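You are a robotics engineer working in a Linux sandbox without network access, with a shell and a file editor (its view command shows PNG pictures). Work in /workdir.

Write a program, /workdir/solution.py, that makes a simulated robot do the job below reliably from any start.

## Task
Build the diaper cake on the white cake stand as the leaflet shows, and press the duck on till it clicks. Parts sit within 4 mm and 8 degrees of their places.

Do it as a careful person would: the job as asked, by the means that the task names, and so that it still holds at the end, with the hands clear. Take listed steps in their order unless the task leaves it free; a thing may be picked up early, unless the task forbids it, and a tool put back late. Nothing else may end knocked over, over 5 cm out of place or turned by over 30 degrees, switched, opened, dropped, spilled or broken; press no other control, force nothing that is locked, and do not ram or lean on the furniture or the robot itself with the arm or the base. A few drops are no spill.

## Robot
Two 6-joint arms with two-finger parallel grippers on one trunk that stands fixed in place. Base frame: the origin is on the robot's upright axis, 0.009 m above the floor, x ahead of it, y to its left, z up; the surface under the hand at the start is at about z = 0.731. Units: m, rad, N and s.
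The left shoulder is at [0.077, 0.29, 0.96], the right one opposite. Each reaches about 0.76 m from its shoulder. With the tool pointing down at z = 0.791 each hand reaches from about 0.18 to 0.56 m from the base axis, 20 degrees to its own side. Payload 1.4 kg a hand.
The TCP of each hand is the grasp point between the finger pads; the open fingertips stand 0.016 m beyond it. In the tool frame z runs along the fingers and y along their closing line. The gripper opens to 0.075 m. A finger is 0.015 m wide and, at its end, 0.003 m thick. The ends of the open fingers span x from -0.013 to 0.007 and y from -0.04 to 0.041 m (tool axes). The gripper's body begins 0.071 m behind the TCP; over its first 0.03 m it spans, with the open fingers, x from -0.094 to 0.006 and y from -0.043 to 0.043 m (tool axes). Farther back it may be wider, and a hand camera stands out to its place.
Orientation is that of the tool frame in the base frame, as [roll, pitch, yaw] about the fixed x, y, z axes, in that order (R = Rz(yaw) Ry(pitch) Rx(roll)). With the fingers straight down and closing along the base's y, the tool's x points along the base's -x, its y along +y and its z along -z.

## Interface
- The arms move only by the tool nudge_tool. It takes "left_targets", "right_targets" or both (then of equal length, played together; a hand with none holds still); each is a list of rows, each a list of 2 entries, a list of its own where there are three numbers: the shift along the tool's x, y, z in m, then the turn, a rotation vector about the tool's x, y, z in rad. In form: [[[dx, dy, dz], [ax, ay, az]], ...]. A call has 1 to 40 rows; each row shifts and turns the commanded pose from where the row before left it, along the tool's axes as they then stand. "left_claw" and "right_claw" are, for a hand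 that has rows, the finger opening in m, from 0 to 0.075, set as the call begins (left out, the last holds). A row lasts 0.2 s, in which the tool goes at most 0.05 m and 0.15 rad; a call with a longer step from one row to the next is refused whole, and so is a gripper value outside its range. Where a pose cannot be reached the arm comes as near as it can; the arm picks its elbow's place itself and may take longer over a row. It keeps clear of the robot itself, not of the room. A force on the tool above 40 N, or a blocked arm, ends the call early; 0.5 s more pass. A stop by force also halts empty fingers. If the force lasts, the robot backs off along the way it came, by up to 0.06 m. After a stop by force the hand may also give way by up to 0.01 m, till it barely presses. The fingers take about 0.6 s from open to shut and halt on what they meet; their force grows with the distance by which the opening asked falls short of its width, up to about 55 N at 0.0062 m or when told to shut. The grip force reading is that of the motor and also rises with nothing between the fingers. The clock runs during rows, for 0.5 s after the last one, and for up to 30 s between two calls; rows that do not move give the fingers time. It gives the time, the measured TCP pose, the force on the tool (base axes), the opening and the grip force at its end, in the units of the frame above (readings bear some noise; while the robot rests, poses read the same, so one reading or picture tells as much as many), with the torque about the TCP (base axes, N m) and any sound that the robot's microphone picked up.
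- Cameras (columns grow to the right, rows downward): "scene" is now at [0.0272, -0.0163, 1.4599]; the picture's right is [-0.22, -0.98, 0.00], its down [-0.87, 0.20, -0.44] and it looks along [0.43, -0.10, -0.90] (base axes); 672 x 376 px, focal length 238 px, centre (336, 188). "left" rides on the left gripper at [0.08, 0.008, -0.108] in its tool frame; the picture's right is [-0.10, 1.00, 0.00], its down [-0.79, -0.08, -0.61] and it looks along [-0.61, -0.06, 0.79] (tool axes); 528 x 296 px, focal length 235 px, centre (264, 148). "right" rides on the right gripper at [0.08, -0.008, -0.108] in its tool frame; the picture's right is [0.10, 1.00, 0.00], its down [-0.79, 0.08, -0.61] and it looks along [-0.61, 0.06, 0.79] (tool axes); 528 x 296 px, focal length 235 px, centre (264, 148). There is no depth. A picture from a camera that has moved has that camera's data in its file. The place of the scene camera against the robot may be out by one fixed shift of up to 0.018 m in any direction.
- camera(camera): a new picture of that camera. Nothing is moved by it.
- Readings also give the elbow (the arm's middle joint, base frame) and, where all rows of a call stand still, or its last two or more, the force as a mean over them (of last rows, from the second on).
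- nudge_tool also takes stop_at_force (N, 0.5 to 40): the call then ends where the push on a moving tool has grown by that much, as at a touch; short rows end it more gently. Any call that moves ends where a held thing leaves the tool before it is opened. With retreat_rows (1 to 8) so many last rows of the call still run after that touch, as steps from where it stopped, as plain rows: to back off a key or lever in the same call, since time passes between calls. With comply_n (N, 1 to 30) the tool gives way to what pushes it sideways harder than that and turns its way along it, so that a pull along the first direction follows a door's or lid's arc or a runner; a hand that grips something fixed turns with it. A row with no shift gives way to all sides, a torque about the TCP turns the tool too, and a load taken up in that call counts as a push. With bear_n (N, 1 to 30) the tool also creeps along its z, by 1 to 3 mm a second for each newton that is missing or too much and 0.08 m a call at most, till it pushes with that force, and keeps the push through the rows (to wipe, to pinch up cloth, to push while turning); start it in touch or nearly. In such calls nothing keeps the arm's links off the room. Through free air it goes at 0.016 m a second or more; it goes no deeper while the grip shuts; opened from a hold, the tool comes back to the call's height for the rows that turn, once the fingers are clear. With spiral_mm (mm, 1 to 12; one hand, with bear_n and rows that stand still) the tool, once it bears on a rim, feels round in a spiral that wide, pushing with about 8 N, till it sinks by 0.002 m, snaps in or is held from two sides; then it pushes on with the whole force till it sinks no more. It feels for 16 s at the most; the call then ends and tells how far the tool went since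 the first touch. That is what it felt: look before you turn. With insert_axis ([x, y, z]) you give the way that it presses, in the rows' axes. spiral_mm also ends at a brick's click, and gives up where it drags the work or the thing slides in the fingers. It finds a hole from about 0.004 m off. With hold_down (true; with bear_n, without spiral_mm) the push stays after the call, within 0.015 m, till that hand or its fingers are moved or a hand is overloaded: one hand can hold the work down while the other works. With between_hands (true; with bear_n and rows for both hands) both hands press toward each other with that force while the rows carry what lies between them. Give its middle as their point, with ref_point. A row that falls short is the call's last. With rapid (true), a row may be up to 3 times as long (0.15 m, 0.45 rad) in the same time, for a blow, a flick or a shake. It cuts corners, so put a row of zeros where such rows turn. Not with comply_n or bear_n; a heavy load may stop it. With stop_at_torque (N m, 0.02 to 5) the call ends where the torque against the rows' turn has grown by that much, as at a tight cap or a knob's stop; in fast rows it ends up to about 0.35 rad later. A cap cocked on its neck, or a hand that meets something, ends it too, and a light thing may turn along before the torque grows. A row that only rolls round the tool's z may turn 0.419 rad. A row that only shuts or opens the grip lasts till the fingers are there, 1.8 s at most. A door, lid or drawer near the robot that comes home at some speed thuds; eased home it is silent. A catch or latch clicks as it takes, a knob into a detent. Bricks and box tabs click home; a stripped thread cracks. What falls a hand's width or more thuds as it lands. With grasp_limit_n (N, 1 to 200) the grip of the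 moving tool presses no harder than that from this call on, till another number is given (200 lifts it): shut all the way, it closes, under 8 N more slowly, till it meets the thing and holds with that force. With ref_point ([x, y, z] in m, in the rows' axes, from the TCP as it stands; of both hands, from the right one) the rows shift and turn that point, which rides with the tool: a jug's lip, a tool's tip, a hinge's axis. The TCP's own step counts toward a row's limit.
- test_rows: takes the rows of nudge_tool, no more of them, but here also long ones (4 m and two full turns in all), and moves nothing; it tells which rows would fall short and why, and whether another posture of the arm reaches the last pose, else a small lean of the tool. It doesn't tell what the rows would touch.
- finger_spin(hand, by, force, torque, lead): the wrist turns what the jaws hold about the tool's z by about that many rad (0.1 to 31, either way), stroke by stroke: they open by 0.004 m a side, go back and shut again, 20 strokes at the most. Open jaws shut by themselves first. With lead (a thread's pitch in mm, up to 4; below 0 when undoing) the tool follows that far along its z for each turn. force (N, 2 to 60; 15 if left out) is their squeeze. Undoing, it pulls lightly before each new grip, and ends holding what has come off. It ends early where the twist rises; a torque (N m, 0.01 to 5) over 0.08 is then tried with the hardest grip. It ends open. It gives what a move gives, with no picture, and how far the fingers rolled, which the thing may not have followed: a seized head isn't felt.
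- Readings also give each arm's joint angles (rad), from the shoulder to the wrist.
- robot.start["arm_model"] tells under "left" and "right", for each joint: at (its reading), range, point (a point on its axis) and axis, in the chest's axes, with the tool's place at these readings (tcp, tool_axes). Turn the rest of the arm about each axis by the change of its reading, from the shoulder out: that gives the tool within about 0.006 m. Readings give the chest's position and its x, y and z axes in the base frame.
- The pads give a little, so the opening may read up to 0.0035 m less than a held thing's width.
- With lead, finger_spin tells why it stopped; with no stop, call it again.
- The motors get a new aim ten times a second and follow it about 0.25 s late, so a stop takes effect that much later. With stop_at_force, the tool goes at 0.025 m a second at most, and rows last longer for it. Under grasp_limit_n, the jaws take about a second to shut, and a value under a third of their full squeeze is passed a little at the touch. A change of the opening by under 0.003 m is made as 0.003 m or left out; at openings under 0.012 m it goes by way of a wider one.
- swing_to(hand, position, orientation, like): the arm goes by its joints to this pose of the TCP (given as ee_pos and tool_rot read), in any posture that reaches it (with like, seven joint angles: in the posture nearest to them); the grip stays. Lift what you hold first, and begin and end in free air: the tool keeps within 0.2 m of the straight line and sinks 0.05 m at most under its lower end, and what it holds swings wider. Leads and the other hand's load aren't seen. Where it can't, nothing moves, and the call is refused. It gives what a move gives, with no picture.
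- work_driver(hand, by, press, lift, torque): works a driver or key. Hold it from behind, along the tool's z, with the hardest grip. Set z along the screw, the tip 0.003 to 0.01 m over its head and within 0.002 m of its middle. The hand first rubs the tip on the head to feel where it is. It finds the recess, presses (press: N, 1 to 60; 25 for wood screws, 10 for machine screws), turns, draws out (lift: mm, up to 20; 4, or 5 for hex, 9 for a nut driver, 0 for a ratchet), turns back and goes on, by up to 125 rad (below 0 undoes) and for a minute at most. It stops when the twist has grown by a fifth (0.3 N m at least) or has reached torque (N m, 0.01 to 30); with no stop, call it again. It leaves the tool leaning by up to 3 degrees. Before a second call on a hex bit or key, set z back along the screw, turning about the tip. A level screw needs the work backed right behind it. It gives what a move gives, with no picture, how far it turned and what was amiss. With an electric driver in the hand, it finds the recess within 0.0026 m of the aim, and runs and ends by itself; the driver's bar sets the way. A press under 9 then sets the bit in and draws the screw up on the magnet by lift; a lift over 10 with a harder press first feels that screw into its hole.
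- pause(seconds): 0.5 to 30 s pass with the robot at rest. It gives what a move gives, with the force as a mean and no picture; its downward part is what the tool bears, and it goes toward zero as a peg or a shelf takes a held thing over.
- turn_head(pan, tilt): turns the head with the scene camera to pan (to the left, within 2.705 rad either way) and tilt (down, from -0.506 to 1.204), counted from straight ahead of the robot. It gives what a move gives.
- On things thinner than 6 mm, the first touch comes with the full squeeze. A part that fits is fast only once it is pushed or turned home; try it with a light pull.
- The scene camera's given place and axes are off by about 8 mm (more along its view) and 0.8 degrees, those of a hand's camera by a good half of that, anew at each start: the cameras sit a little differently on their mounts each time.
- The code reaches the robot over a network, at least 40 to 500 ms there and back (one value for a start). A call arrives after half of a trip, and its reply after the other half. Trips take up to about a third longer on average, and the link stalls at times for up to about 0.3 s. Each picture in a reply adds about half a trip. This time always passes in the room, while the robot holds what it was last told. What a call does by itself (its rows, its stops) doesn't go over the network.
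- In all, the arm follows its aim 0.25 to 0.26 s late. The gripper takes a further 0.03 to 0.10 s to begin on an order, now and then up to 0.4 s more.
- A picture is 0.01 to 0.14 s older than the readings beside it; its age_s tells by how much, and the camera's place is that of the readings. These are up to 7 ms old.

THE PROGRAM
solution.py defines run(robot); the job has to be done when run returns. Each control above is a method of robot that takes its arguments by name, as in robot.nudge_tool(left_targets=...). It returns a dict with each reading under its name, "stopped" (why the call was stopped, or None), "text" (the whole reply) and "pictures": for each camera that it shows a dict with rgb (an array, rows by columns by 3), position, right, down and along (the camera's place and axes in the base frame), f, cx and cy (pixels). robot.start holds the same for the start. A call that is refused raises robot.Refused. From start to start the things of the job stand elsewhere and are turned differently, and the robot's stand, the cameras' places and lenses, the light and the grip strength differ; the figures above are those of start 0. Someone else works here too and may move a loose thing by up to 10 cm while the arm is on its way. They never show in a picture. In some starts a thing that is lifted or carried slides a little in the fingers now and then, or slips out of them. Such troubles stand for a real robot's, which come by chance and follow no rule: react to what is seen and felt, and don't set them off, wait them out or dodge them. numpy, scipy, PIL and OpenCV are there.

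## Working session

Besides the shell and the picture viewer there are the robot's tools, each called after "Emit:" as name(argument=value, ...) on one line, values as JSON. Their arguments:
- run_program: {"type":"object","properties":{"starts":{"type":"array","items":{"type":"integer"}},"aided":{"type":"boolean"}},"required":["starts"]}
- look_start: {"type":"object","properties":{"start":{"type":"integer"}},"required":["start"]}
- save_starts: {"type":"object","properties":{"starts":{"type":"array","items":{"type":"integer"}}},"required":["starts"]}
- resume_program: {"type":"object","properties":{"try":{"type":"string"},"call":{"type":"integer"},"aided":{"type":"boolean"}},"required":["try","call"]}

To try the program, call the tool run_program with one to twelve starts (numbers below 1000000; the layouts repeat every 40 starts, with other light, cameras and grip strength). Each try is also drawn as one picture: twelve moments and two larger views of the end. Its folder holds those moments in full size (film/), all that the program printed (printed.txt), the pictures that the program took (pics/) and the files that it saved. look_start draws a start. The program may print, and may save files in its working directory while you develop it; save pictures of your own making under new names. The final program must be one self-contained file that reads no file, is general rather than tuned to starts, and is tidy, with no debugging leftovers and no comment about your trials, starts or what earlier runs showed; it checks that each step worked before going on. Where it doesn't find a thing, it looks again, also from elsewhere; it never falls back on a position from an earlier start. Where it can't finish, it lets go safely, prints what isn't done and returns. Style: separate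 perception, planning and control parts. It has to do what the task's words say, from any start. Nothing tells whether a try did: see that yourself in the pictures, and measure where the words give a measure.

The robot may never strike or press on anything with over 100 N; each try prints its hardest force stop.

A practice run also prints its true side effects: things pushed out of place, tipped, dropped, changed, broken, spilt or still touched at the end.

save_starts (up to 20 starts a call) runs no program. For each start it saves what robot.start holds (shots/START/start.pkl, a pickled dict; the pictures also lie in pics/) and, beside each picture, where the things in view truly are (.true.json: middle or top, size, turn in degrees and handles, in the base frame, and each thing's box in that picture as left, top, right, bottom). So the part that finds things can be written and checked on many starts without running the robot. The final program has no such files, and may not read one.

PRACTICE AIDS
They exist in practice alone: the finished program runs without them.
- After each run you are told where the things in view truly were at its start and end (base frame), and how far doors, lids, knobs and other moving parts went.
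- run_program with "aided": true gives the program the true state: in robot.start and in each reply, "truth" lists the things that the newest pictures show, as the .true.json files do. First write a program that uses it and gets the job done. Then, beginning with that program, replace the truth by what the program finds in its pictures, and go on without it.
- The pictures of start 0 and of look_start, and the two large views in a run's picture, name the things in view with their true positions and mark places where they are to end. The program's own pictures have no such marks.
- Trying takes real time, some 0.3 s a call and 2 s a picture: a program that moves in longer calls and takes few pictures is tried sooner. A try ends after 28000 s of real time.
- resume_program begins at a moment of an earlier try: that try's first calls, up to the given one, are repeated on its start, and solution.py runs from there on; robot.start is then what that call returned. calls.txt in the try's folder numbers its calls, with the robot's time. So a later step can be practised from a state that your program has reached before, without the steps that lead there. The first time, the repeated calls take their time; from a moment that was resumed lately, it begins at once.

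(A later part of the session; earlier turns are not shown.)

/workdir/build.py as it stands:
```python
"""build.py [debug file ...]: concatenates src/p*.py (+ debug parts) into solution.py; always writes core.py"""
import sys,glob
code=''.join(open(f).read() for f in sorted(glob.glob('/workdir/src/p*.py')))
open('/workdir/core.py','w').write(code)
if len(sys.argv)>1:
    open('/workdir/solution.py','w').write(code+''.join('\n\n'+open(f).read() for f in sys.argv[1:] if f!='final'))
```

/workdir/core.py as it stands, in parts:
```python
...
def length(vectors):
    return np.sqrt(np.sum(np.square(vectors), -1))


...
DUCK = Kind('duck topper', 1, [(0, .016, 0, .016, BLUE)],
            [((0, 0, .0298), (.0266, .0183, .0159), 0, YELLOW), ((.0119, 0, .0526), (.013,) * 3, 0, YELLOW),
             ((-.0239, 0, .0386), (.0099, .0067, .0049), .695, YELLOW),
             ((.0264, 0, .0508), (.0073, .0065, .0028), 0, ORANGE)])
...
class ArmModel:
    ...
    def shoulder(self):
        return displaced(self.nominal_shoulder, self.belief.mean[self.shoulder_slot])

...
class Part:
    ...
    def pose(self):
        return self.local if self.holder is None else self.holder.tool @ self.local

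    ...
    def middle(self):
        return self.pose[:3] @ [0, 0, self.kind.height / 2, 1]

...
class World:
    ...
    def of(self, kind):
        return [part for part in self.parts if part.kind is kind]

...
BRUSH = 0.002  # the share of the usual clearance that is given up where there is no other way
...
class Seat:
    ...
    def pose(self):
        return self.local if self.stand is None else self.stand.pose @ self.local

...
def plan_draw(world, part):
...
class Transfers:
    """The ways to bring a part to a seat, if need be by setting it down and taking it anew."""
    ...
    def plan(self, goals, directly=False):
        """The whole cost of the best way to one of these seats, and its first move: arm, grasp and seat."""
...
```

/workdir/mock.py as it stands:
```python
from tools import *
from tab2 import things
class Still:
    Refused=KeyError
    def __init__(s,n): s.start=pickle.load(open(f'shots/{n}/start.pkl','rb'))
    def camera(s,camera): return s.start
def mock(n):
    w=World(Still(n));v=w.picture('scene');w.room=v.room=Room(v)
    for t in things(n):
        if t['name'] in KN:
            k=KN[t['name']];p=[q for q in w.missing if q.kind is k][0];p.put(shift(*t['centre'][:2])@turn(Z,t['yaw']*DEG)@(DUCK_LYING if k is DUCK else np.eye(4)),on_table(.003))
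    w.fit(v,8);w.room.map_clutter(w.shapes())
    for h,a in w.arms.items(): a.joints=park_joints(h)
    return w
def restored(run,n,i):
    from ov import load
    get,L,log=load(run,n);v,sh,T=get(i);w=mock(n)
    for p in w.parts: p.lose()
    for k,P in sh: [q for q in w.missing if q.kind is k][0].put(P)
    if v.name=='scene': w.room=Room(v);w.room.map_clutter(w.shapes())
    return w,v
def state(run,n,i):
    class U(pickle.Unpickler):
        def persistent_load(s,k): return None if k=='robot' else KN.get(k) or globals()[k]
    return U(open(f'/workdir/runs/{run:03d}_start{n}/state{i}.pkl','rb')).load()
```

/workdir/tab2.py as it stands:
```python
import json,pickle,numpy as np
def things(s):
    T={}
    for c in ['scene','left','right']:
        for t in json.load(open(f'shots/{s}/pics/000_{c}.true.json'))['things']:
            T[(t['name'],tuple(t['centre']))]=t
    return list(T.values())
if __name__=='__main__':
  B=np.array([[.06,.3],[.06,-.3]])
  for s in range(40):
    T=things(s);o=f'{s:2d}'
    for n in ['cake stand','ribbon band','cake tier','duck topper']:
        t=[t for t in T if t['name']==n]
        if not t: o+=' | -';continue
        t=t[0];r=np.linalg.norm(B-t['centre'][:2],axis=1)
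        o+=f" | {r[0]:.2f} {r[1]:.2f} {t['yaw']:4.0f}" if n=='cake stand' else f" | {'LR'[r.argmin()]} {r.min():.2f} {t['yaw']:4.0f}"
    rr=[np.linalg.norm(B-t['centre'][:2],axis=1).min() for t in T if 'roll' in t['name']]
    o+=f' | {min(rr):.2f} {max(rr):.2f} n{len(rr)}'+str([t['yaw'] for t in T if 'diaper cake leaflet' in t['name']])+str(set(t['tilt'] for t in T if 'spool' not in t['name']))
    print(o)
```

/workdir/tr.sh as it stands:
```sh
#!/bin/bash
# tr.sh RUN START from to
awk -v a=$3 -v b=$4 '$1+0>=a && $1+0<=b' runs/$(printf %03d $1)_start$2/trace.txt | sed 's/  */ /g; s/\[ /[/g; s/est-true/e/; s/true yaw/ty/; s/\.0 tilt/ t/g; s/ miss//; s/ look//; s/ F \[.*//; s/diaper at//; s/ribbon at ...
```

```bash
cd /workdir && cat src/p3_plan.py
```

```text
# ======================================================================================
# Planning: clearances, paths, viewpoints, grasps and the order of moves
# ======================================================================================

TURNS = round_angles(36)  # the ways round in which grasps and set-downs are tried
TRAVEL_MARGIN = 0.022
TRAVEL_FLOOR = 0.088  # no loose thing on the table is taller
BRUSH = 0.002  # the share of the usual clearance that is given up where there is no other way


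def park_joints(side):
    return np.array([1.05 * SIDES[side], -.4, 1.9, 1.1, 0, 0])


def part_balls(kind):
    """A carried part as balls in its own frame."""
    if kind in RINGS:
        rim = np.vstack([circle(kind.radius - .006, z, round_angles(24)) for z in (.008, .036)])
        floor = np.vstack([circle(radius, .008, round_angles(12)) for radius in (.02, .038)])
        centres = np.vstack([rim, floor])
        return np.c_[centres, np.full(len(centres), .01)]
    if kind is DUCK:
        return np.array([[0, 0, .011, .016], [0, 0, .038, .033]])
    return ball_row((0, 0, .017), (0, 0, .068), .023, 4)


class Space:
    """The room that one arm has, as things stand."""

    def __init__(self, world, model, without=(), with_other_arm=False, with_load=False, brush=0.0):
        self.model, self.room = model, world.room
        self.brush = brush  # it may come closer than usual to the parts, and so to its joints' limits
        self.shapes = [(part.kind, part.pose) for part in world.parts
                       if part not in without and part.holder is not model]
        self.other = np.zeros((0, 4))
        if with_other_arm:
            self.other = coarse_balls(next(arm for arm in world.arms.values() if arm is not model))
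        self.load = [np.c_[carry(part.local, balls[:, :3]), balls[:, 3]] for part in world.parts
                     if with_load and part.holder is model for balls in [part_balls(part.kind)]]

    def balls(self, frames, gap):
        hand = np.vstack(hand_pieces(self.model.gap if gap is None else gap))
        hand[:, 3] += np.interp(hand[:, Z], (-.07, -.005), (.003, 0))  # less sure away from the tips
        groups = list(LINK_BALLS.items()) + [(6, np.vstack([hand] + self.load))]
        centres = [carry(frames[:, i].astype(np.float32), balls[:, :3].astype(np.float32)) for i, balls in groups]
        return np.hstack(centres), np.concatenate([balls[:, 3] for _, balls in groups]).astype(np.float32)

    def own_clearance(self, joints, gap):
        """How far the hand is from where the robot, which goes by its readings, would stop it short of its body."""
        frames, hand = self.model.nominal_shoulder @ link_frames(joints), slice(LINK_BALL_COUNT, None)
        centres, radii = self.balls(frames, gap)
        radii[len(radii) - sum(map(len, self.load)):] -= .012  # it keeps more room than a load needs
        upper_arm = carry(inverse(frames[:, 1]), centres[:, hand])
        upper_arm[..., Z] -= upper_arm[..., Z].clip(0, LINKS[1, Z, 3])
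        return (np.minimum(body_distance(centres[:, hand]), length(upper_arm) - .04) - radii[hand]).min(1)

    def clearance(self, joints, gap=None, floor=0.0, enough=0.04):
        """The least distance between the arm and anything else, for each row of joint angles."""
        if len(joints) > 1500:
            return np.concatenate([self.clearance(half, gap, floor, enough) for half in np.array_split(joints, 2)])
        centres, radii = self.balls(self.model.frames(joints), gap)
        from_room = np.minimum(centres[..., Z] - floor, self.room.distance(centres) - .004) - radii
        least = np.minimum(from_room.min(1), enough)
        low, high = (centres - radii[:, None]).min(1), (centres + radii[:, None]).max(1)
        near = np.flatnonzero(centres[:, LINK_BALL_COUNT:, X].min(1) < .24)
        if len(near):
            least[near] = np.minimum(least[near], self.own_clearance(joints[near], gap) + 3 * self.brush)
        fore = slice(len(LINK_BALLS[1]), LINK_BALL_COUNT)
        least = np.minimum(least, (body_distance(centres[:, fore]) - radii[fore] - .005).min(1))
        for kind, pose in self.shapes:
            corners = carry(pose, grid([-1, 1], [-1, 1], [0, 1]) * [kind.radius, kind.radius, kind.height])
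            near = np.flatnonzero((np.maximum(corners.min(0) - high, low - corners.max(0)) < least[:, None]).all(1))
            if len(near):
                local = carry(inverse(pose).astype(np.float32), centres[near])
                least[near] = np.minimum(least[near], (kind.distance(local) - radii).min(1) + self.brush)
        for ball in self.other.astype(np.float32):
            near = np.flatnonzero((np.maximum(ball[:3] - high, low - ball[:3]) < least[:, None] + ball[3]).all(1))
            if len(near):
                least[near] = np.minimum(least[near], (length(centres[near] - ball[:3]) - radii).min(1) - ball[3])
        return np.where(joint_room(joints) > -.04, least, -1)

    def way_out(self, joints):
        """Short straight moves from a tight place to where the arm can travel. A load is taken away
        from the table's edge before it is lifted high."""
        steps = np.vstack([[0, 0, .03], circle(.018, .026, round_angles(8)), circle(.022, .004, round_angles(8))])
        path = [joints]
        for _ in range(12):
            here, above_floor = (self.clearance(path[-1][None], floor=floor)[0] for floor in (0, TRAVEL_FLOOR))
            if above_floor >= TRAVEL_MARGIN:
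                break
            tools = shift(*steps.T) @ self.model.frames(path[-1])[6]
            ends = self.model.solve(tools)
            middles, clear = self.clearance((ends + path[-1]) / 2), self.clearance(ends)
            safe = (joint_room(ends) > 0) & (np.minimum(middles, clear) > min(here - .0007, .012))
            if not safe.any():
                break
            brink = self.room.brink(tools[:, :3, 3], .14) * (len(path) < 6)
            gain = (clear + 2 * self.clearance(ends, floor=TRAVEL_FLOOR) + .3 * steps[:, Z]
                    - 20 * len(self.load) * brink ** 2)
            path.append(ends[np.where(safe, gain, -9).argmax()])
        return path

    def path(self, goal):
        """Corners of a free path from where the arm is to the goal, or None."""
        if self.clearance(goal[None])[0] < -.002:
            return None
        first, last = self.way_out(self.model.joints), self.way_out(goal)
        ends = np.array([first[-1], last[-1]])
        floor = min(TRAVEL_FLOOR, min(self.clearance(ends, floor=1.0)) + 1.0 - TRAVEL_MARGIN)
        margin = min(TRAVEL_MARGIN, min(self.clearance(ends, floor=floor))) - .003
        if margin < .002:
            return None

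        def free(a, b):
            count = int(abs(a - b) @ [.6, .6, .45, .3, .2, .1] / .02) + 2
            return self.clearance(np.linspace(a, b, count), floor=floor, enough=.03).min() >= margin

        if free(*ends):
            return first[1:] + last[::-1]
        random = np.random.default_rng(0)
        mix = random.dirichlet([1, 1, .6], 240) @ np.vstack([ends, np.r_[ends[:, 0].mean(), -.3, 1.4, 1, 0, 0]])
        nodes = mix + random.normal(size=mix.shape) * random.uniform(.05, .45, (len(mix), 1))
        nodes = np.vstack([ends, nodes[(joint_room(nodes) > .05) & (self.clearance(nodes, floor=floor) > .03)]])
        costs = length((nodes[:, None] - nodes) * [1, 1, .8, .5, .4, .25]) + .1
        costs[0, 1] = costs[1, 0] = 0
        checked = set()
        for _ in range(400):
            before = csgraph.dijkstra(costs, indices=1, return_predecessors=True)[1]
            if before[0] < 0:
                break
            route = [0]
            while route[-1] != 1:
                route.append(before[route[-1]])
            for a, b in zip(route, route[1:]):
                if (a, b) not in checked and not free(nodes[a], nodes[b]):
                    costs[a, b] = costs[b, a] = 0
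                    break
                checked.add((a, b))
            else:
                return first[1:] + list(nodes[route[1:-1]]) + last[::-1]
        return None

    def rate(self, tools, gap, tightest=0.001):
        """The cost of passing through the tool poses along the first axis; infinite if it can't be."""
        joints = self.model.solve(tools)
        room = joint_room(joints).min(0)
        able = room > .015 - 20 * self.brush
        clear = np.full(room.shape, -1.0)
        clear[able] = 0.012
        for stage in joints[::-1]:
            if able.any():
                clear[able] = np.minimum(clear[able], self.clearance(stage[able], gap, enough=.012))
                able &= clear > tightest
        cost = (2 * np.exp(-room / .12) + 8 * np.exp(-room / .03) + 4 * np.exp(-abs(clear - tightest) / .003)
                + .12 * np.sum(joints[-1][..., 4:] ** 2, -1)
                + sum(3 * np.exp(-(length(joints[-1] - setback) / .3) ** 2) for setback in self.model.setbacks))
        return np.where(able, cost, np.inf)


def coarse_balls(model, joints=None):
    """An arm as a few large balls in the world."""
    frames = model.frames(model.joints if joints is None else joints)
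    hand = np.array([[-.01, -.03, -.01, .034], [-.01, .03, -.01, .034], [-.02, 0, -.065, .07],
                     [-.06, 0, -.08, .062], [.07, 0, -.118, .036], [-.044, 0, -.165, .055]])
    return np.vstack([np.c_[carry(frames[i], balls[:, :3]), balls[:, 3] + .012]
                      for i, balls in [(6, hand)] + list(LINK_BALLS.items())])


def viewpoints(world, model, target, side=None, height=50 * DEG, distance=0.24, work=()):
    """Joint angles, best first, from which the hand camera sees the target point. side is the wanted
    compass direction from the target; work, tool poses of the other arm to see past and keep off."""
    target = np.asarray(target)
    compass, slope, far, aside, over = grid(round_angles(24), np.arange(3, 90, 12) * DEG, np.arange(.17, .5, .05),
                                            [-.4, 0, .4], [.1, .3]).T
    eyes = target + circle(far * np.cos(slope), far * np.sin(slope), compass)
    level = np.arctan2(-model.mount[X, Z], model.mount[Z, Z])
    aims = pointing(compass + np.pi + aside / np.maximum(np.cos(slope), .3), np.pi / 2 - slope + over - level)
    tools = shift(*eyes.T) @ aims @ shift(*-model.mount[:3, 3])
    joints = model.solve(tools)
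    cost = (((slope - height) / .4) ** 2 + (np.log(far / distance) / .35) ** 2
            + abs(aside) * np.where(over < .2, 8, 2.5)
            + np.exp(-joint_room(joints) / .15) + .12 * length(joints - model.joints))
    if side is not None:
        cost += (wrap(compass - side) / .5) ** 2
    order = np.flatnonzero(joint_room(joints) > .04)
    space = Space(world, model, with_load=True)
    worker = next(arm for arm in world.arms.values() if arm is not model)
    for tool in work:
        space.other = np.vstack([space.other, coarse_balls(worker, worker.solve(tool))])
        balls, sights = np.vstack(worker.pieces(worker.solve(tool))), (eyes[order] - target) / far[order, None]
        along = np.clip(sights @ (balls[:, :3] - target).T, .005, far[order, None])
        beside = length(target + along[..., None] * sights[:, None] - balls[:, :3]) - balls[:, 3]
        cost[order] += 6 * np.clip(1 - beside / (.008 + .12 * along), 0, 1).max(1)
    order = order[np.argsort(cost[order])]
    for batch in np.array_split(order, len(order) // 100 + 1):
        yield from joints[batch][space.clearance(joints[batch], WIDE_OPEN, TRAVEL_FLOOR) > .03]


def bite(pitch, depth, reach=np.inf):
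    """Tool pose, from the top of an upright thing, with the fingertips that far down it. They are
    centred on its axis, but reach past it by no more than that."""
    corners = np.array([[.0072, 0, -.055], [.0072, 0, .014], [.0045, 0, .016], [-.009, 0, .0134], [-.057, 0, -.044]])
    rim = carry(pointing(0, pitch), np.vstack([np.linspace(a, b, 80) for a, b in zip(corners, corners[1:])]))
    height = -depth - rim[:, Z].min()
    sunk = rim[rim[:, Z] + height < 0, X]
    return shift(min(np.ptp(sunk) / 2, reach) - sunk.max(), 0, height) @ pointing(0, pitch)


def pinch(pitch):
    """Tool pose that has the middle of the pads at the origin."""
    return pointing(0, pitch) @ shift(.003, 0, -.007)


LIGHT_GRIP = 6  # N
# At the end of the arm's reach a roll is held by the fingertips: pitch, depth, reach saved and cost.
FAR_PINCHES = ((72.5, .0095, 0, 2), (73.5, .009, .004, 5), (74.5, .008, .008, 12))


class Grip:
    """The grasps of a kind of part: tool poses in its frame and their costs, by family and way round."""

    def __init__(self, families, ways, width, opening, force, held):
        self.tools = turn(Z, TURNS) @ np.array([tool for tool, _ in families])[:, None]
        self.costs = np.array([cost for _, cost in families])[:, None] + np.where(ways, 0, np.inf)
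        self.width, self.opening, self.force = width, opening, force
        self.held = held  # the least and the most that the opening reads with the part held


def make_grip(kind):
    if kind in ROLLS:
        pitches = np.array([0, 15, 30, 45, 57, 67, 74]) * DEG
        families = [(shift(z=kind.height - .013) @ pinch(pitch), .6 * pitch ** 2) for pitch in pitches[:-1]]
        families += [(shift(z=kind.height) @ bite(pitch, .013), 1 + .6 * pitch ** 2) for pitch in pitches]
        families += [(shift(z=kind.height - depth) @ pinch(pitch * DEG) @ shift(z=-short), cost)
                     for pitch, depth, short, cost in FAR_PINCHES]
        # One that lies end on to the robot can only be reached with the hand leaning the other way.
        families += [(shift(z=kind.height - .013) @ pinch(pitch * DEG), 8) for pitch in (-32, -47, -65)]
        if kind is TERRY:  # the last one is held from where its neighbours stand
            families += [(shift(z=kind.height) @ bite(pitch, .019, .0055), .7 + .6 * pitch ** 2)
                         for pitch in pitches[2:-1]]
        return Grip(families, TURNS >= 0, 2 * ROLL_RADIUS, .068, 15, (.025, .047))
    if kind in RINGS:
        wall = shift(kind.tubes[-1][0] - .0014, 0, kind.height - .013)
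        families = [(wall @ turn(Z, way) @ shift(.0055 * np.tan(pitch)) @ pinch(pitch), pitch ** 2)
                    for pitch in np.array([0, 15, 30, 42, 52, 60]) * DEG for way in (-90 * DEG, 90 * DEG)]
        return Grip(families, abs(wrap(TURNS - BOW)) * kind.radius > .045, .005, .03, 25, (.001, .014))
    # The duck is held by chest and rump, with the finger's edge just under its tail.
    under_tail = {-150: .001, -135: .002, -120: .001, -105: 0, -90: 0, -75: 0, -60: .001, 70: -.011, 80: -.0095,
                  90: -.008, 100: -.0065, 110: -.0055, 120: -.005, 130: -.0045, 140: -.0045, 150: -.004, 160: -.004}
    families = [(shift(z=.03) @ turn(Z, -90 * DEG) @ pointing(0, pitch * DEG) @ shift(-contact, 0, -.0065),
                 (abs(contact + .003) / .0065) ** 4) for pitch, contact in under_tail.items()]
    # Held by head and socket, it can only be turned round on the table.
    families += [(inverse(DUCK_LYING) @ shift(.008, -.001, .016) @ turn(Z, way) @ pinch(pitch), 2)
< truncated lines 256-280 >
... 4.5))]


class Seat:
    """A place for a part, on the table or in the stand's frame, and the way into it."""

    def __init__(self, kind, pose, approach=(0, 0, .04), hover=0.012, stand=None, precision=0.004):
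        self.kind, self.local, self.stand = kind, pose, stand
        self.approach, self.hover, self.precision = np.array(approach), hover, precision
        self.home = self

    def turned(self, rotation):
        """The same place with the part facing another way."""
        seat = copy.copy(self)
        seat.local = self.local @ rotation
        return seat

    @property
    def pose(self):
        return self.local if self.stand is None else self.stand.pose @ self.local

    def misfit(self, part):
        """How far the part is from here, as a share of what the task allows."""
        off = inverse(self.pose) @ part.pose
        angle = np.arccos(min(off[Z, Z], 1)) if self.kind in ROLLS else length(rotation_vector(off))
        middle = np.array([[0, 0, self.kind.height / 2]])
        return max(length(carry(off, middle) - middle)[0] / ALLOWED_SHIFT, angle / ALLOWED_TURN)

    def rate(self, space, tools, tightest=0.001):
        """The cost of setting a part down here with these tool poses in its frame, by way of release."""
        releases = RELEASES if self.kind in ROLLS and self.stand else RELEASES[:1]
        gap, hover = GRIPS[self.kind].width + .006, np.array([0, 0, self.hover])
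        way_in = [shift(*offset) @ self.pose @ tools
                  for offset in (self.approach, (self.approach + hover) / 2, hover, hover / 2)]
        above = space.rate(np.array(way_in if self.stand else way_in[:1]), gap, tightest)
        costs = np.full((len(releases),) + above.shape, np.inf)
        able = np.isfinite(above)
        for cost, (release, extra) in zip(costs, releases):
            down = space.rate((self.pose @ release @ tools[able])[None], gap, tightest)
            cost[able] = np.maximum(above[able], down) + extra
            able &= cost > above + extra + .5
        return costs

    def hemmed_in(self, world):
        return all(np.isinf(self.grasp_costs(Space(world, model))).all() for model in world.arms.values())

    def grasp_costs(self, space):
        """The cost of setting a part down here, for each of its kind's grasps."""
        costs = self.rate(space, GRIPS[self.kind].tools).min(0)
        return np.broadcast_to(costs.min(1, keepdims=True), costs.shape) if self.kind in ROLLS else costs


def cake_seats(stand, phase):
    """The leaflet's places, step by step, with the whole cake turned by phase on the round stand."""
    def on_axis(kind, z, hover):
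        return [Seat(kind, shift(z=z) @ turn(Z, phase), (0, 0, PEG_TOP + .022 - z), hover, stand, .0006)]

    def in_ring(kind, z, radius, first):
        return [Seat(kind, turn(Z, angle) @ shift(radius, 0, z), circle(.02, .06, angle), .053, stand, .001)
                for angle in phase + first + round_angles(kind.count)]

    tier = DISC_TOP + ROLL_HEIGHT
    return {BAND: on_axis(BAND, PLATE_TOP, .016), DIAPER: in_ring(DIAPER, DISC_TOP, .0497, 90 * DEG),
            TIER: on_axis(TIER, tier, PEG_TOP + .005 - tier), TERRY: in_ring(TERRY, tier + TIER_FLOOR, .031, 45 * DEG),
            DUCK: on_axis(DUCK, DUCK_SEAT, PEG_TOP + .005 - DUCK_SEAT)}


def ring_order(world, seats):
    """The cost and the best order of the free seats of a ring of rolls: those set first hinder the hand."""
    kind, count, foot = seats[0].kind, len(seats), shift(*seats[0].stand.pose[:3, 3])
    wall = (BAND, foot @ shift(z=PLATE_TOP)) if kind is DIAPER else (TIER, foot @ shift(z=DISC_TOP + ROLL_HEIGHT))
    loose = np.array([part.middle for part in world.of(kind) if not part.seat] or [world.stand.middle])
    free = frozenset(i for i in range(count) if all(part.seat is not seats[i] for part in world.parts))

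    @functools.lru_cache(None)
    def grasp_costs(i, *taken):
        costs = []
        for model in world.arms.values():
            space = Space(world, model)
            space.shapes = [(STAND, foot), wall] + [(kind, seats[j].pose) for j in taken]
            beyond = np.mean(length(loose - model.shoulder[:3, 3]) > .68)
            setting = seats[i].rate(space, GRIPS[kind].tools).min(0)
            costs.append(setting + GRIPS[kind].costs + SET_DOWN_COST * beyond ** 3)
        return np.array(costs)

    @functools.lru_cache(None)
    def best(left):
        """The cost and the order of filling these seats when all others are taken."""
        options = []
        for i in left:
            here = np.max([grasp_costs(i, j) for j in range(count) if j not in left] or [grasp_costs(i)], 0).min()
            cost, order = best(left - {i})
            options.append((min(here, HOPELESS) + cost, (i,) + order))
        return min(options, default=(0, ()))

    return best(free)


def clear_hold(space, pose, planned, seen):
    """A part's pose in the hand as it is seen, but turned back toward the planned one as far as it
    takes to keep the hand clear of things when the part is brought to this pose."""
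    back = rotation_vector(planned @ inverse(seen))
    holds = np.array([displaced(seen, np.r_[0, 0, 0, share * back]) for share in np.linspace(0, 1, 7)])
    clear = space.clearance(space.model.solve(pose @ inverse(holds)))
    return holds[np.argmax(clear > min(clear[-1], 0) - .002)]


def pre_grasp(tools):
    """Where the open hand waits and looks before it goes to these grasps."""
    return shift(z=.04) @ tools @ shift(z=-.018)


def opening_for(part):
    """How far the fingers open for a part: less in the cake and close to the robot."""
    grip = GRIPS[part.kind]
    return min(grip.opening, grip.width + (.009 if part.seat else .012 + max(part.middle[X] - .2, 0)))


BLADE = np.array([.0072, 0, -.002])  # the point on the shut fingers' edge that presses the duck
PRESSES = (shift(-.0115, 0, .0456) @ turn(Z, np.add.outer([-90, 90], np.arange(-20, 21, 10)).ravel() * DEG)
           @ pointing(0, np.array([[84], [90], [96]]) * DEG) @ shift(*-BLADE)).reshape(-1, 4, 4)


def plan_press(world, pose):
    """The cost, the arm and the tool pose in the duck's frame for pressing on the duck's back."""
    tools = pose @ PRESSES
    ways = np.array([shift(z=.035) @ tools, tools])
    costs = np.array([Space(world, model, without=world.of(DUCK)).rate(ways, 0, .002)
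                      for model in world.arms.values()]) + 10 * PRESSES[:, X, Z] ** 2 + 30 * PRESSES[:, Z, Z] ** 2
    arm, best = np.unravel_index(costs.argmin(), costs.shape)
    return costs.min(), list(world.arms)[arm], PRESSES[best]


def rakes(part, aim):
    """Ways to put the shut fingertips into a ring or over anything else, reaching out in this direction:
    the opening, the tool poses stage by stage, and the costs."""
    first, highest = (.02 - part.kind.radius, .035) if part.kind in RINGS else (.004, .051)
    out, z, pitch, roll = grid(first + np.arange(0, .041, .005), np.arange(.02, highest, .002),
                               np.arange(40, 86, 4) * DEG, np.array([0, -50, 50, -90, 90]) * DEG).T
    tools = (shift(*part.middle[:2]) @ turn(Z, aim) @ shift(out, 0, z) @ pointing(0, pitch)
             @ turn(Z, roll) @ shift(z=-.016))
    return 0, np.array([shift(z=.04) @ tools, tools]), 400 * z + 2 * pitch - 100 * out * (part.kind not in RINGS)


def nips(duck, aim):
    """Like rakes, but surer: ways to slide the open fingertips round the duck's head or socket."""
    socket, up, past, yaw, pitch, roll = grid([0, 1], [0, .002, .004], [-.002, .002, .006], [-.2, 0, .2],
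                                              np.arange(48, 76, 3) * DEG, np.arange(-105, 106, 15) * DEG).T
    centres = carry(duck.pose, np.where(socket[:, None], [0, 0, .008], DUCK.eggs[1][0][:3, 3]))
    tools = shift(*centres.T) @ shift(z=up) @ pointing(aim + yaw, pitch) @ turn(Z, roll) @ shift(z=past - .016)
    askew = socket * (tools[:, :3, Y] @ duck.pose[:3, Z])
    costs = np.where(abs(askew) < .3, 40 * askew ** 2 + 300 * up - 1000 * past - 15, np.inf)
    return .042, tools @ shift(z=np.array([[-.04], [-.02], [-.01], [0]])), costs


class Draw(NamedTuple):
    """How a part that is too far for a grasp is drawn nearer."""
    cost: float
    side: str
    opening: float
    stages: np.ndarray  # tool poses in the part's frame, up to the touch
    stroke: np.ndarray


def plan_draw(world, part):
    model = min(world.arms.values(), key=lambda model: length(part.middle - model.shoulder[:3, 3]))
    away = part.middle - model.shoulder[:3, 3]
    by_cake, draws = Space(world, model, without=set(world.parts) - set(world.cake)), []
    for ways in (rakes, nips) if part.kind is DUCK else (rakes,):
        opening, stages, reaching = ways(part, heading(away))
        reaching += Space(world, model).rate(stages, opening) if length(away[:2]) > .55 else np.inf
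        stages, reaching = stages[:, np.argsort(reaching)[:1000]], np.sort(reaching)[:1000]
        for far, extra in ((.08, 0), (.05, 3), (.025, 8)):
            stroke = circle(-far * (1.6 if opening else 1), 0, heading(away))
            drawing = np.array([shift(*stroke / 2) @ stages[-1], shift(*stroke) @ stages[-1]])
            costs = reaching + Space(world, model, without=[part]).rate(drawing, opening) + extra
            for i in np.argsort(costs)[:200]:
                clear = by_cake.clearance(model.solve(drawing[:, i]), opening, floor=-1).min()
                cost = costs[i] + 30 * np.exp(-max(clear, 0) / .008)
                draws.append(Draw(cost, model.side, opening, inverse(part.pose) @ stages[:, i], stroke))
    return min(draws, key=lambda draw: draw.cost)


class Transfers:
    """The ways to bring a part to a seat, if need be by setting it down and taking it anew."""

    def __init__(self, world, part, without=(), brush=0.0):
        self.world, self.part, self.grip = world, part, GRIPS[part.kind]
        self.spaces = [Space(world, model, [part, *without], brush=brush) for model in world.arms.values()]
        tools = part.pose @ self.grip.tools
        lifted = [shift(z=part.seat.approach[Z] + .025 * (part.kind in ROLLS)) @ tools] if part.seat else []
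        self.take = np.array([space.rate(np.array(lifted + [pre_grasp(tools), tools]), opening_for(part), .0015)
                              for space in self.spaces]) + self.grip.costs + 20 * tools[..., Z, Y] ** 2

    def free_spots(self):
        """Places on the table, spread over the arms' easy reach, with room for the part."""
        room, kind = self.world.room, self.part.kind
        clear = room.free - .01
        for other, pose in self.spaces[0].shapes:
            middle = (pose @ shift(z=other.height / 2))[:2, 3]
            clear = np.minimum(clear, length(room.spots - middle) - (other.radius if pose[Z, Z] > .9 else other.size))
        spots, clear = room.spots[clear > kind.radius + .025], clear[clear > kind.radius + .025]
        chosen = [] if self.part.seat or self.part.holder else [self.part.middle[:2]]
        for wish in grid([.27, .38, .49], [0, -.12, .12, -.25, .25, -.4, .4]) if len(spots) else []:
            spot = spots[np.argmin(length(spots - wish) - 2 * np.minimum(clear - kind.radius, .07))]
            if all(length(spot - other) > .05 for other in chosen):
                chosen.append(spot)
        return chosen

    def turned_seats(self, seat, rest):
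        """The seat in all its turns, and what each grasp of each arm costs there."""
        tools = turn(Z, TURNS) @ rest @ self.grip.tools[:, :1]
        way_in = seat.pose @ np.array([pre_grasp(tools), tools])
        costs = np.array([np.maximum(seat.rate(space, tools)[0], space.rate(way_in, self.grip.opening, .003))
                          for space in self.spaces])
        if self.part.kind in ROLLS:
            return [(seat, costs.min(-1, keepdims=True))]
        return [(seat.turned(turn(Z, yaw) @ rest), np.roll(costs, -k, -1)) for k, yaw in enumerate(TURNS)]

    def table_stops(self):
        return [(seat, costs + 30 * self.world.room.brink(np.r_[spot, 0], .2)) for spot in self.free_spots()
                for seat, costs in self.turned_seats(Seat(self.part.kind, shift(*spot)), resting(self.part))]

    def plan(self, goals, directly=False):
        """The whole cost of the best way to one of these seats, and its first move: arm, grasp and seat."""
        leave = np.array([[seat.grasp_costs(space) for space in self.spaces] for seat in goals])
        targets, leave, stops = np.array(goals)[leave.argmin(0)], leave.min(0), []
        if not directly and (self.take + leave).min() > self.take.min() + leave.min() + SET_DOWN_COST:
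            stops += self.table_stops
            if goals[0].stand and self.part.kind not in ROLLS:
                stops += [(seat, costs + SET_DOWN_COST) for seat, costs in self.turned_seats(goals[0], np.eye(4))]
        seats, costs = np.array([seat for seat, _ in stops]), np.array([costs for _, costs in stops])
        for _ in range(3 if stops else 0):
            onward = costs + (costs + self.grip.costs + leave).min((1, 2, 3), keepdims=True) + SET_DOWN_COST
            targets = np.where(onward.min(0) < leave, seats[onward.argmin(0)], targets)
            leave = np.minimum(leave, onward.min(0))
        best = np.unravel_index((self.take + leave).argmin(), leave.shape)
        return (self.take + leave)[best], self.spaces[best[0]].model.side, self.grip.tools[best[1:]], targets[best]


def choose_top(world, roll):
    """A roll's ends are alike: of a lying one, that which is easier to grasp becomes the top."""
    def cost(anchor):
        roll.anchor = anchor
        return Transfers(world, roll, brush=BRUSH).take.min()

    roll.anchor = min([roll.anchor, roll.anchor @ shift(z=roll.kind.height) @ turn(X, np.pi)], key=cost)


def choose_phase(world):
    """The turn of the whole cake at and near which its parts are easiest to set."""
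    band = Transfers(world, world.of(BAND)[0])
    duck = Transfers(world, world.of(DUCK)[0], [part for part in world.parts if part is not world.stand])
    if not np.isfinite(duck.take).any():  # it will be drawn nearer
        duck.take = np.min([duck.take] + [costs for _, costs in duck.table_stops], 0) + duck.grip.costs

    def cost(kind, phase):
        seats = cake_seats(world.stand, phase)[kind]
        if kind in ROLLS:
            return ring_order(world, seats)[0]
        if kind is BAND:
            return .2 * min(band.plan(seats)[0], HOPELESS)
        return 3 * min(duck.plan(seats)[0] + plan_press(world, seats[0].pose)[0], HOPELESS)

    phases, costs = round_angles(360), 0
    for kind, count in ((BAND, 36), (DIAPER, 10), (TERRY, 5), (DUCK, 36)):
        samples = round_angles(count) / kind.count
        costs += np.interp(phases, samples, [cost(kind, each) for each in samples], period=2 * np.pi / kind.count)
    return phases[ndimage.gaussian_filter1d(costs, 3, mode='wrap').argmin()]
```

```bash
cd /workdir && ./tr.sh 58 3061 146 400 | head -60; python build.py >/dev/null; cat > t_61.py <<'E'
from mock import *
b=state(58,3061,163); w=b.world
d=w.of(DUCK)[0]
for p in w.parts: print(p.kind.name, p.middle.round(3), round(p.pose[2,2],2))
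T=Transfers(w,d); print(np.isfinite(T.take).sum((1,2)), T.take.min())
T=Transfers(w,d,[p for p in w.parts if p is not w.stand]); print(np.isfinite(T.take).sum((1,2)), T.take.min(), np.isfinite(T.take).sum(2))
print(T.plan(b.seats[DUCK])[0])
T=Transfers(w,d,brush=BRUSH); print(np.isfinite(T.take).sum((1,2)), T.take.min())
print(plan_draw(w,d)[0], length((d.middle-w.arms['right'].shoulder[:3,3])[:2]))
E
python t_61.py
```

```text
146 glide [-1.9 1.4 -1.4] z 27
147 glide [0.2 0.9 0. ] z 24
147 settle [0.2 0.9 0. ]
148 grip (0, 15) 0.0413 9.3
149 glide [-1.6 0.3 -0.5] z 55
150 right all 341 0.95 part 47 1.00  [-140.3 -339.8 48.8] yaw 179 tilt 88.1 e [-5.3 1.2 -0.2] ty -96 t 90
150 PLACE table [400. 90. 0.] yaw 0
153 right all 503 0.99 part 38 1.00  [-217.5 113.9 74.8] yaw -20 tilt 0.5 e [1.5 2.9 0.8] ty -2 t 2
154 glide [0.8 0.8 4.6] z 91
154 settle [1.1 1.9 4.6]
155 glide [0.2 -0.8 -1.7] z 82
156 glide [0.3 -0.9 0.5] z 79
157 grip (np.float64(0.066),) 0.0663 0.1
158 glide [0. -1. -1.9] z 104
159 glide [0.6 -0.1 -0.7] z 130
160 right all 530 0.98 part 50 0.96  [-218.2 114.8 42.2] yaw -20 tilt 0.0 e [0.8 2.8 0.2] ty -1 t 0
160 RELEASED misfit 0.22  [-218.2 114.8 42.2] yaw -20 tilt 0.0 e [0.8 2.8 0.2] ty -1 t 0
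160 FAILED no hand can bring the duck topper to its place
163 scene all 703 0.97 part 29 1.00  [-218.2 114.8 42.2] yaw -20 tilt 0.0 e [0.8 2.8 0.2] ty -1 t 0
163 scene all 0 0.00 
163 FAILED no hand can bring the duck topper to its place
164 scene all 703 0.97 part 29 1.00  [-218.2 114.8 42.2] yaw -20 tilt 0.0 e [0.8 2.8 0.2] ty -1 t 0
164 scene all 0 0.00 
164 FAILED no hand can bring the duck topper to its place
165 scene all 701 0.97 part 29 0.97  [-218.2 114.8 42.2] yaw -20 tilt 0.0 e [0.8 2.8 0.2] ty -1 t 0
165 scene all 0 0.00 
165 FAILED no hand can bring the duck topper to its place
166 scene all 705 0.97 part 29 1.00  [-218.2 114.8 42.2] yaw -20 tilt 0.0 e [0.8 2.8 0.2] ty -1 t 0
166 scene all 0 0.00 
166 FAILED no hand can bring the duck topper to its place
167 scene all 705 0.97 part 29 1.00  [-218.2 114.8 42.2] yaw -20 tilt 0.0 e [0.8 2.8 0.2] ty -1 t 0
167 scene all 0 0.00 
167 FAILED no hand can bring the duck topper to its place
cake stand [ 0.62 -0.03  0.1 ] 1.0
ribbon band [0.61 0.19 0.02] 1.0
cake tier [ 0.81 -0.22  0.02] 1.0
duck topper [ 0.53 -0.51  0.02] -0.27
terry roll [ 0.58 -0.19  0.04] 1.0
terry roll [ 0.6  -0.28  0.04] 1.0
terry roll [0.4  0.09 0.04] 1.0
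terry roll [ 0.45 -0.06  0.04] 1.0
diaper roll [0.4  0.17 0.04] 1.0
diaper roll [0.46 0.26 0.04] 1.0
diaper roll [0.42 0.33 0.04] 1.0
diaper roll [0.41 0.02 0.04] 1.0
diaper roll [0.64 0.36 0.04] 1.0
diaper roll [ 0.5  -0.22  0.04] 1.0
diaper roll [0.5  0.13 0.04] 1.0
[0 1] 5.855132718420174
[0 1] 5.855132718420174 [[0 0 0 0 0 0 0 0 0 0 0 0 0 0 0 0 0 0 0 0 0 0 0 0 0 0 0 0 0 0 0 0 0 0 0 0 0 0 0 0 0 0 0 0 0 0 0 0 0 0 0 0 0 0 0 0 0 0 0 0 0 0 0 0 0 0 0 0 0 0 0 0 0 0 0 0 0 0 0 0 0 0 0 0 0 0 0 0 0 0 0 0 0 0 0 0 0 0
  0 0 0 0]
 [0 1 0 0 0 0 0 0 0 0 0 0 0 0 0 0 0 0 0 0 0 0 0 0 0 0 0 0 0 0 0 0 0 0 0 0 0 0 0 0 0 0 0 0 0 0 0 0 0 0 0 0 0 0 0 0 0 0 0 0 0 0 0 0 0 0 0 0 0 0 0 0 0 0 0 0 0 0 0 0 0 0 0 0 0 0 0 0 0 0 0 0 0 0 0 0 0 0
  0 0 0 0]]
inf
[0 1] 5.855132718420174
inf 0.5055006537120367
```

View /workdir/runs/058_start3061/film.png

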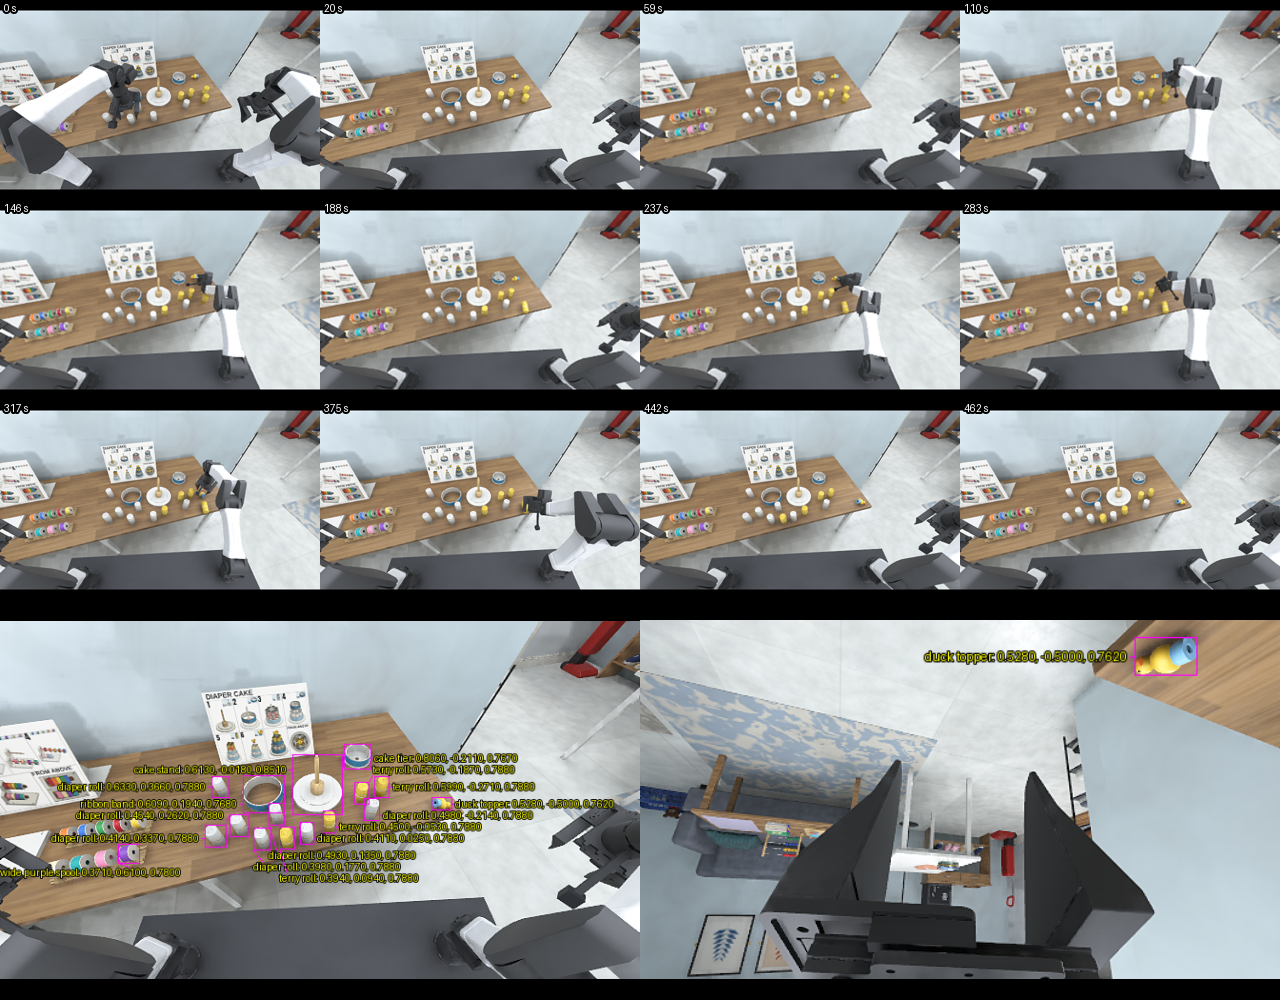

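```bash
cd /workdir && sed -n 250,285p src/p3_plan.py; grep -n "class Room" -A95 src/p1_see.py
```

```text
    under_tail = {-150: .001, -135: .002, -120: .001, -105: 0, -90: 0, -75: 0, -60: .001, 70: -.011, 80: -.0095,
                  90: -.008, 100: -.0065, 110: -.0055, 120: -.005, 130: -.0045, 140: -.0045, 150: -.004, 160: -.004}
    families = [(shift(z=.03) @ turn(Z, -90 * DEG) @ pointing(0, pitch * DEG) @ shift(-contact, 0, -.0065),
                 (abs(contact + .003) / .0065) ** 4) for pitch, contact in under_tail.items()]
    # Held by head and socket, it can only be turned round on the table.
    families += [(inverse(DUCK_LYING) @ shift(.008, -.001, .016) @ turn(Z, way) @ pinch(pitch), 2)
                 for pitch in np.array([0, 20, 35, 42, 48]) * DEG
                 for way in np.array([-5, 10, 25, 175, 190, 205]) * DEG]
    families += [(mirrored(tool), cost) for tool, cost in families]
    # Standing on the table, it can only be held by its flanks.
    families += [(shift(z=.03) @ turn(Z, way) @ pinch(pitch), 12)
                 for pitch in np.array([0, 20, 35, 48]) * DEG for way in (0, np.pi)]
    return Grip(families, TURNS == 0, .066, WIDE_OPEN, 20, (.03, .072))


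def resting(part):
    """How a part is set down on the table."""
    stands = abs(part.local[Y, Y]) > .9 if part.holder else part.pose[Z, Z] > .9 and not part.seat
    if stands or part.kind is not DUCK:
        return np.eye(4)
    left_side_up = (-part.local[Z, Y] if part.holder else part.pose[Z, Y]) > -.2
    return DUCK_LYING if left_side_up else mirrored(DUCK_LYING)


GRIPS = {kind: make_grip(kind) for kind in KINDS if kind is not STAND}
SET_DOWN_COST, HOPELESS = 6, 100
ALLOWED_SHIFT, ALLOWED_TURN = 0.004, 8 * DEG
DUCK_SEAT = 0.2002  # where the duck rests on the peg; it clicks home a millimetre lower
# Where the fingers lack room, a roll is let go higher up and leaning outward: poses in its seat, and costs.
RELEASES = [(shift(z=drop + .012) @ turn(Y, lean * DEG) @ shift(z=-.012), cost)
            for drop, lean, cost in ((.001, 0, 0), (.0015, 2, .5), (.005, 3, 1.5), (.012, 4, 3.5), (.015, 0, 4.5))]


class Seat:
    """A place for a part, on the table or in the stand's frame, and the way into it."""
```

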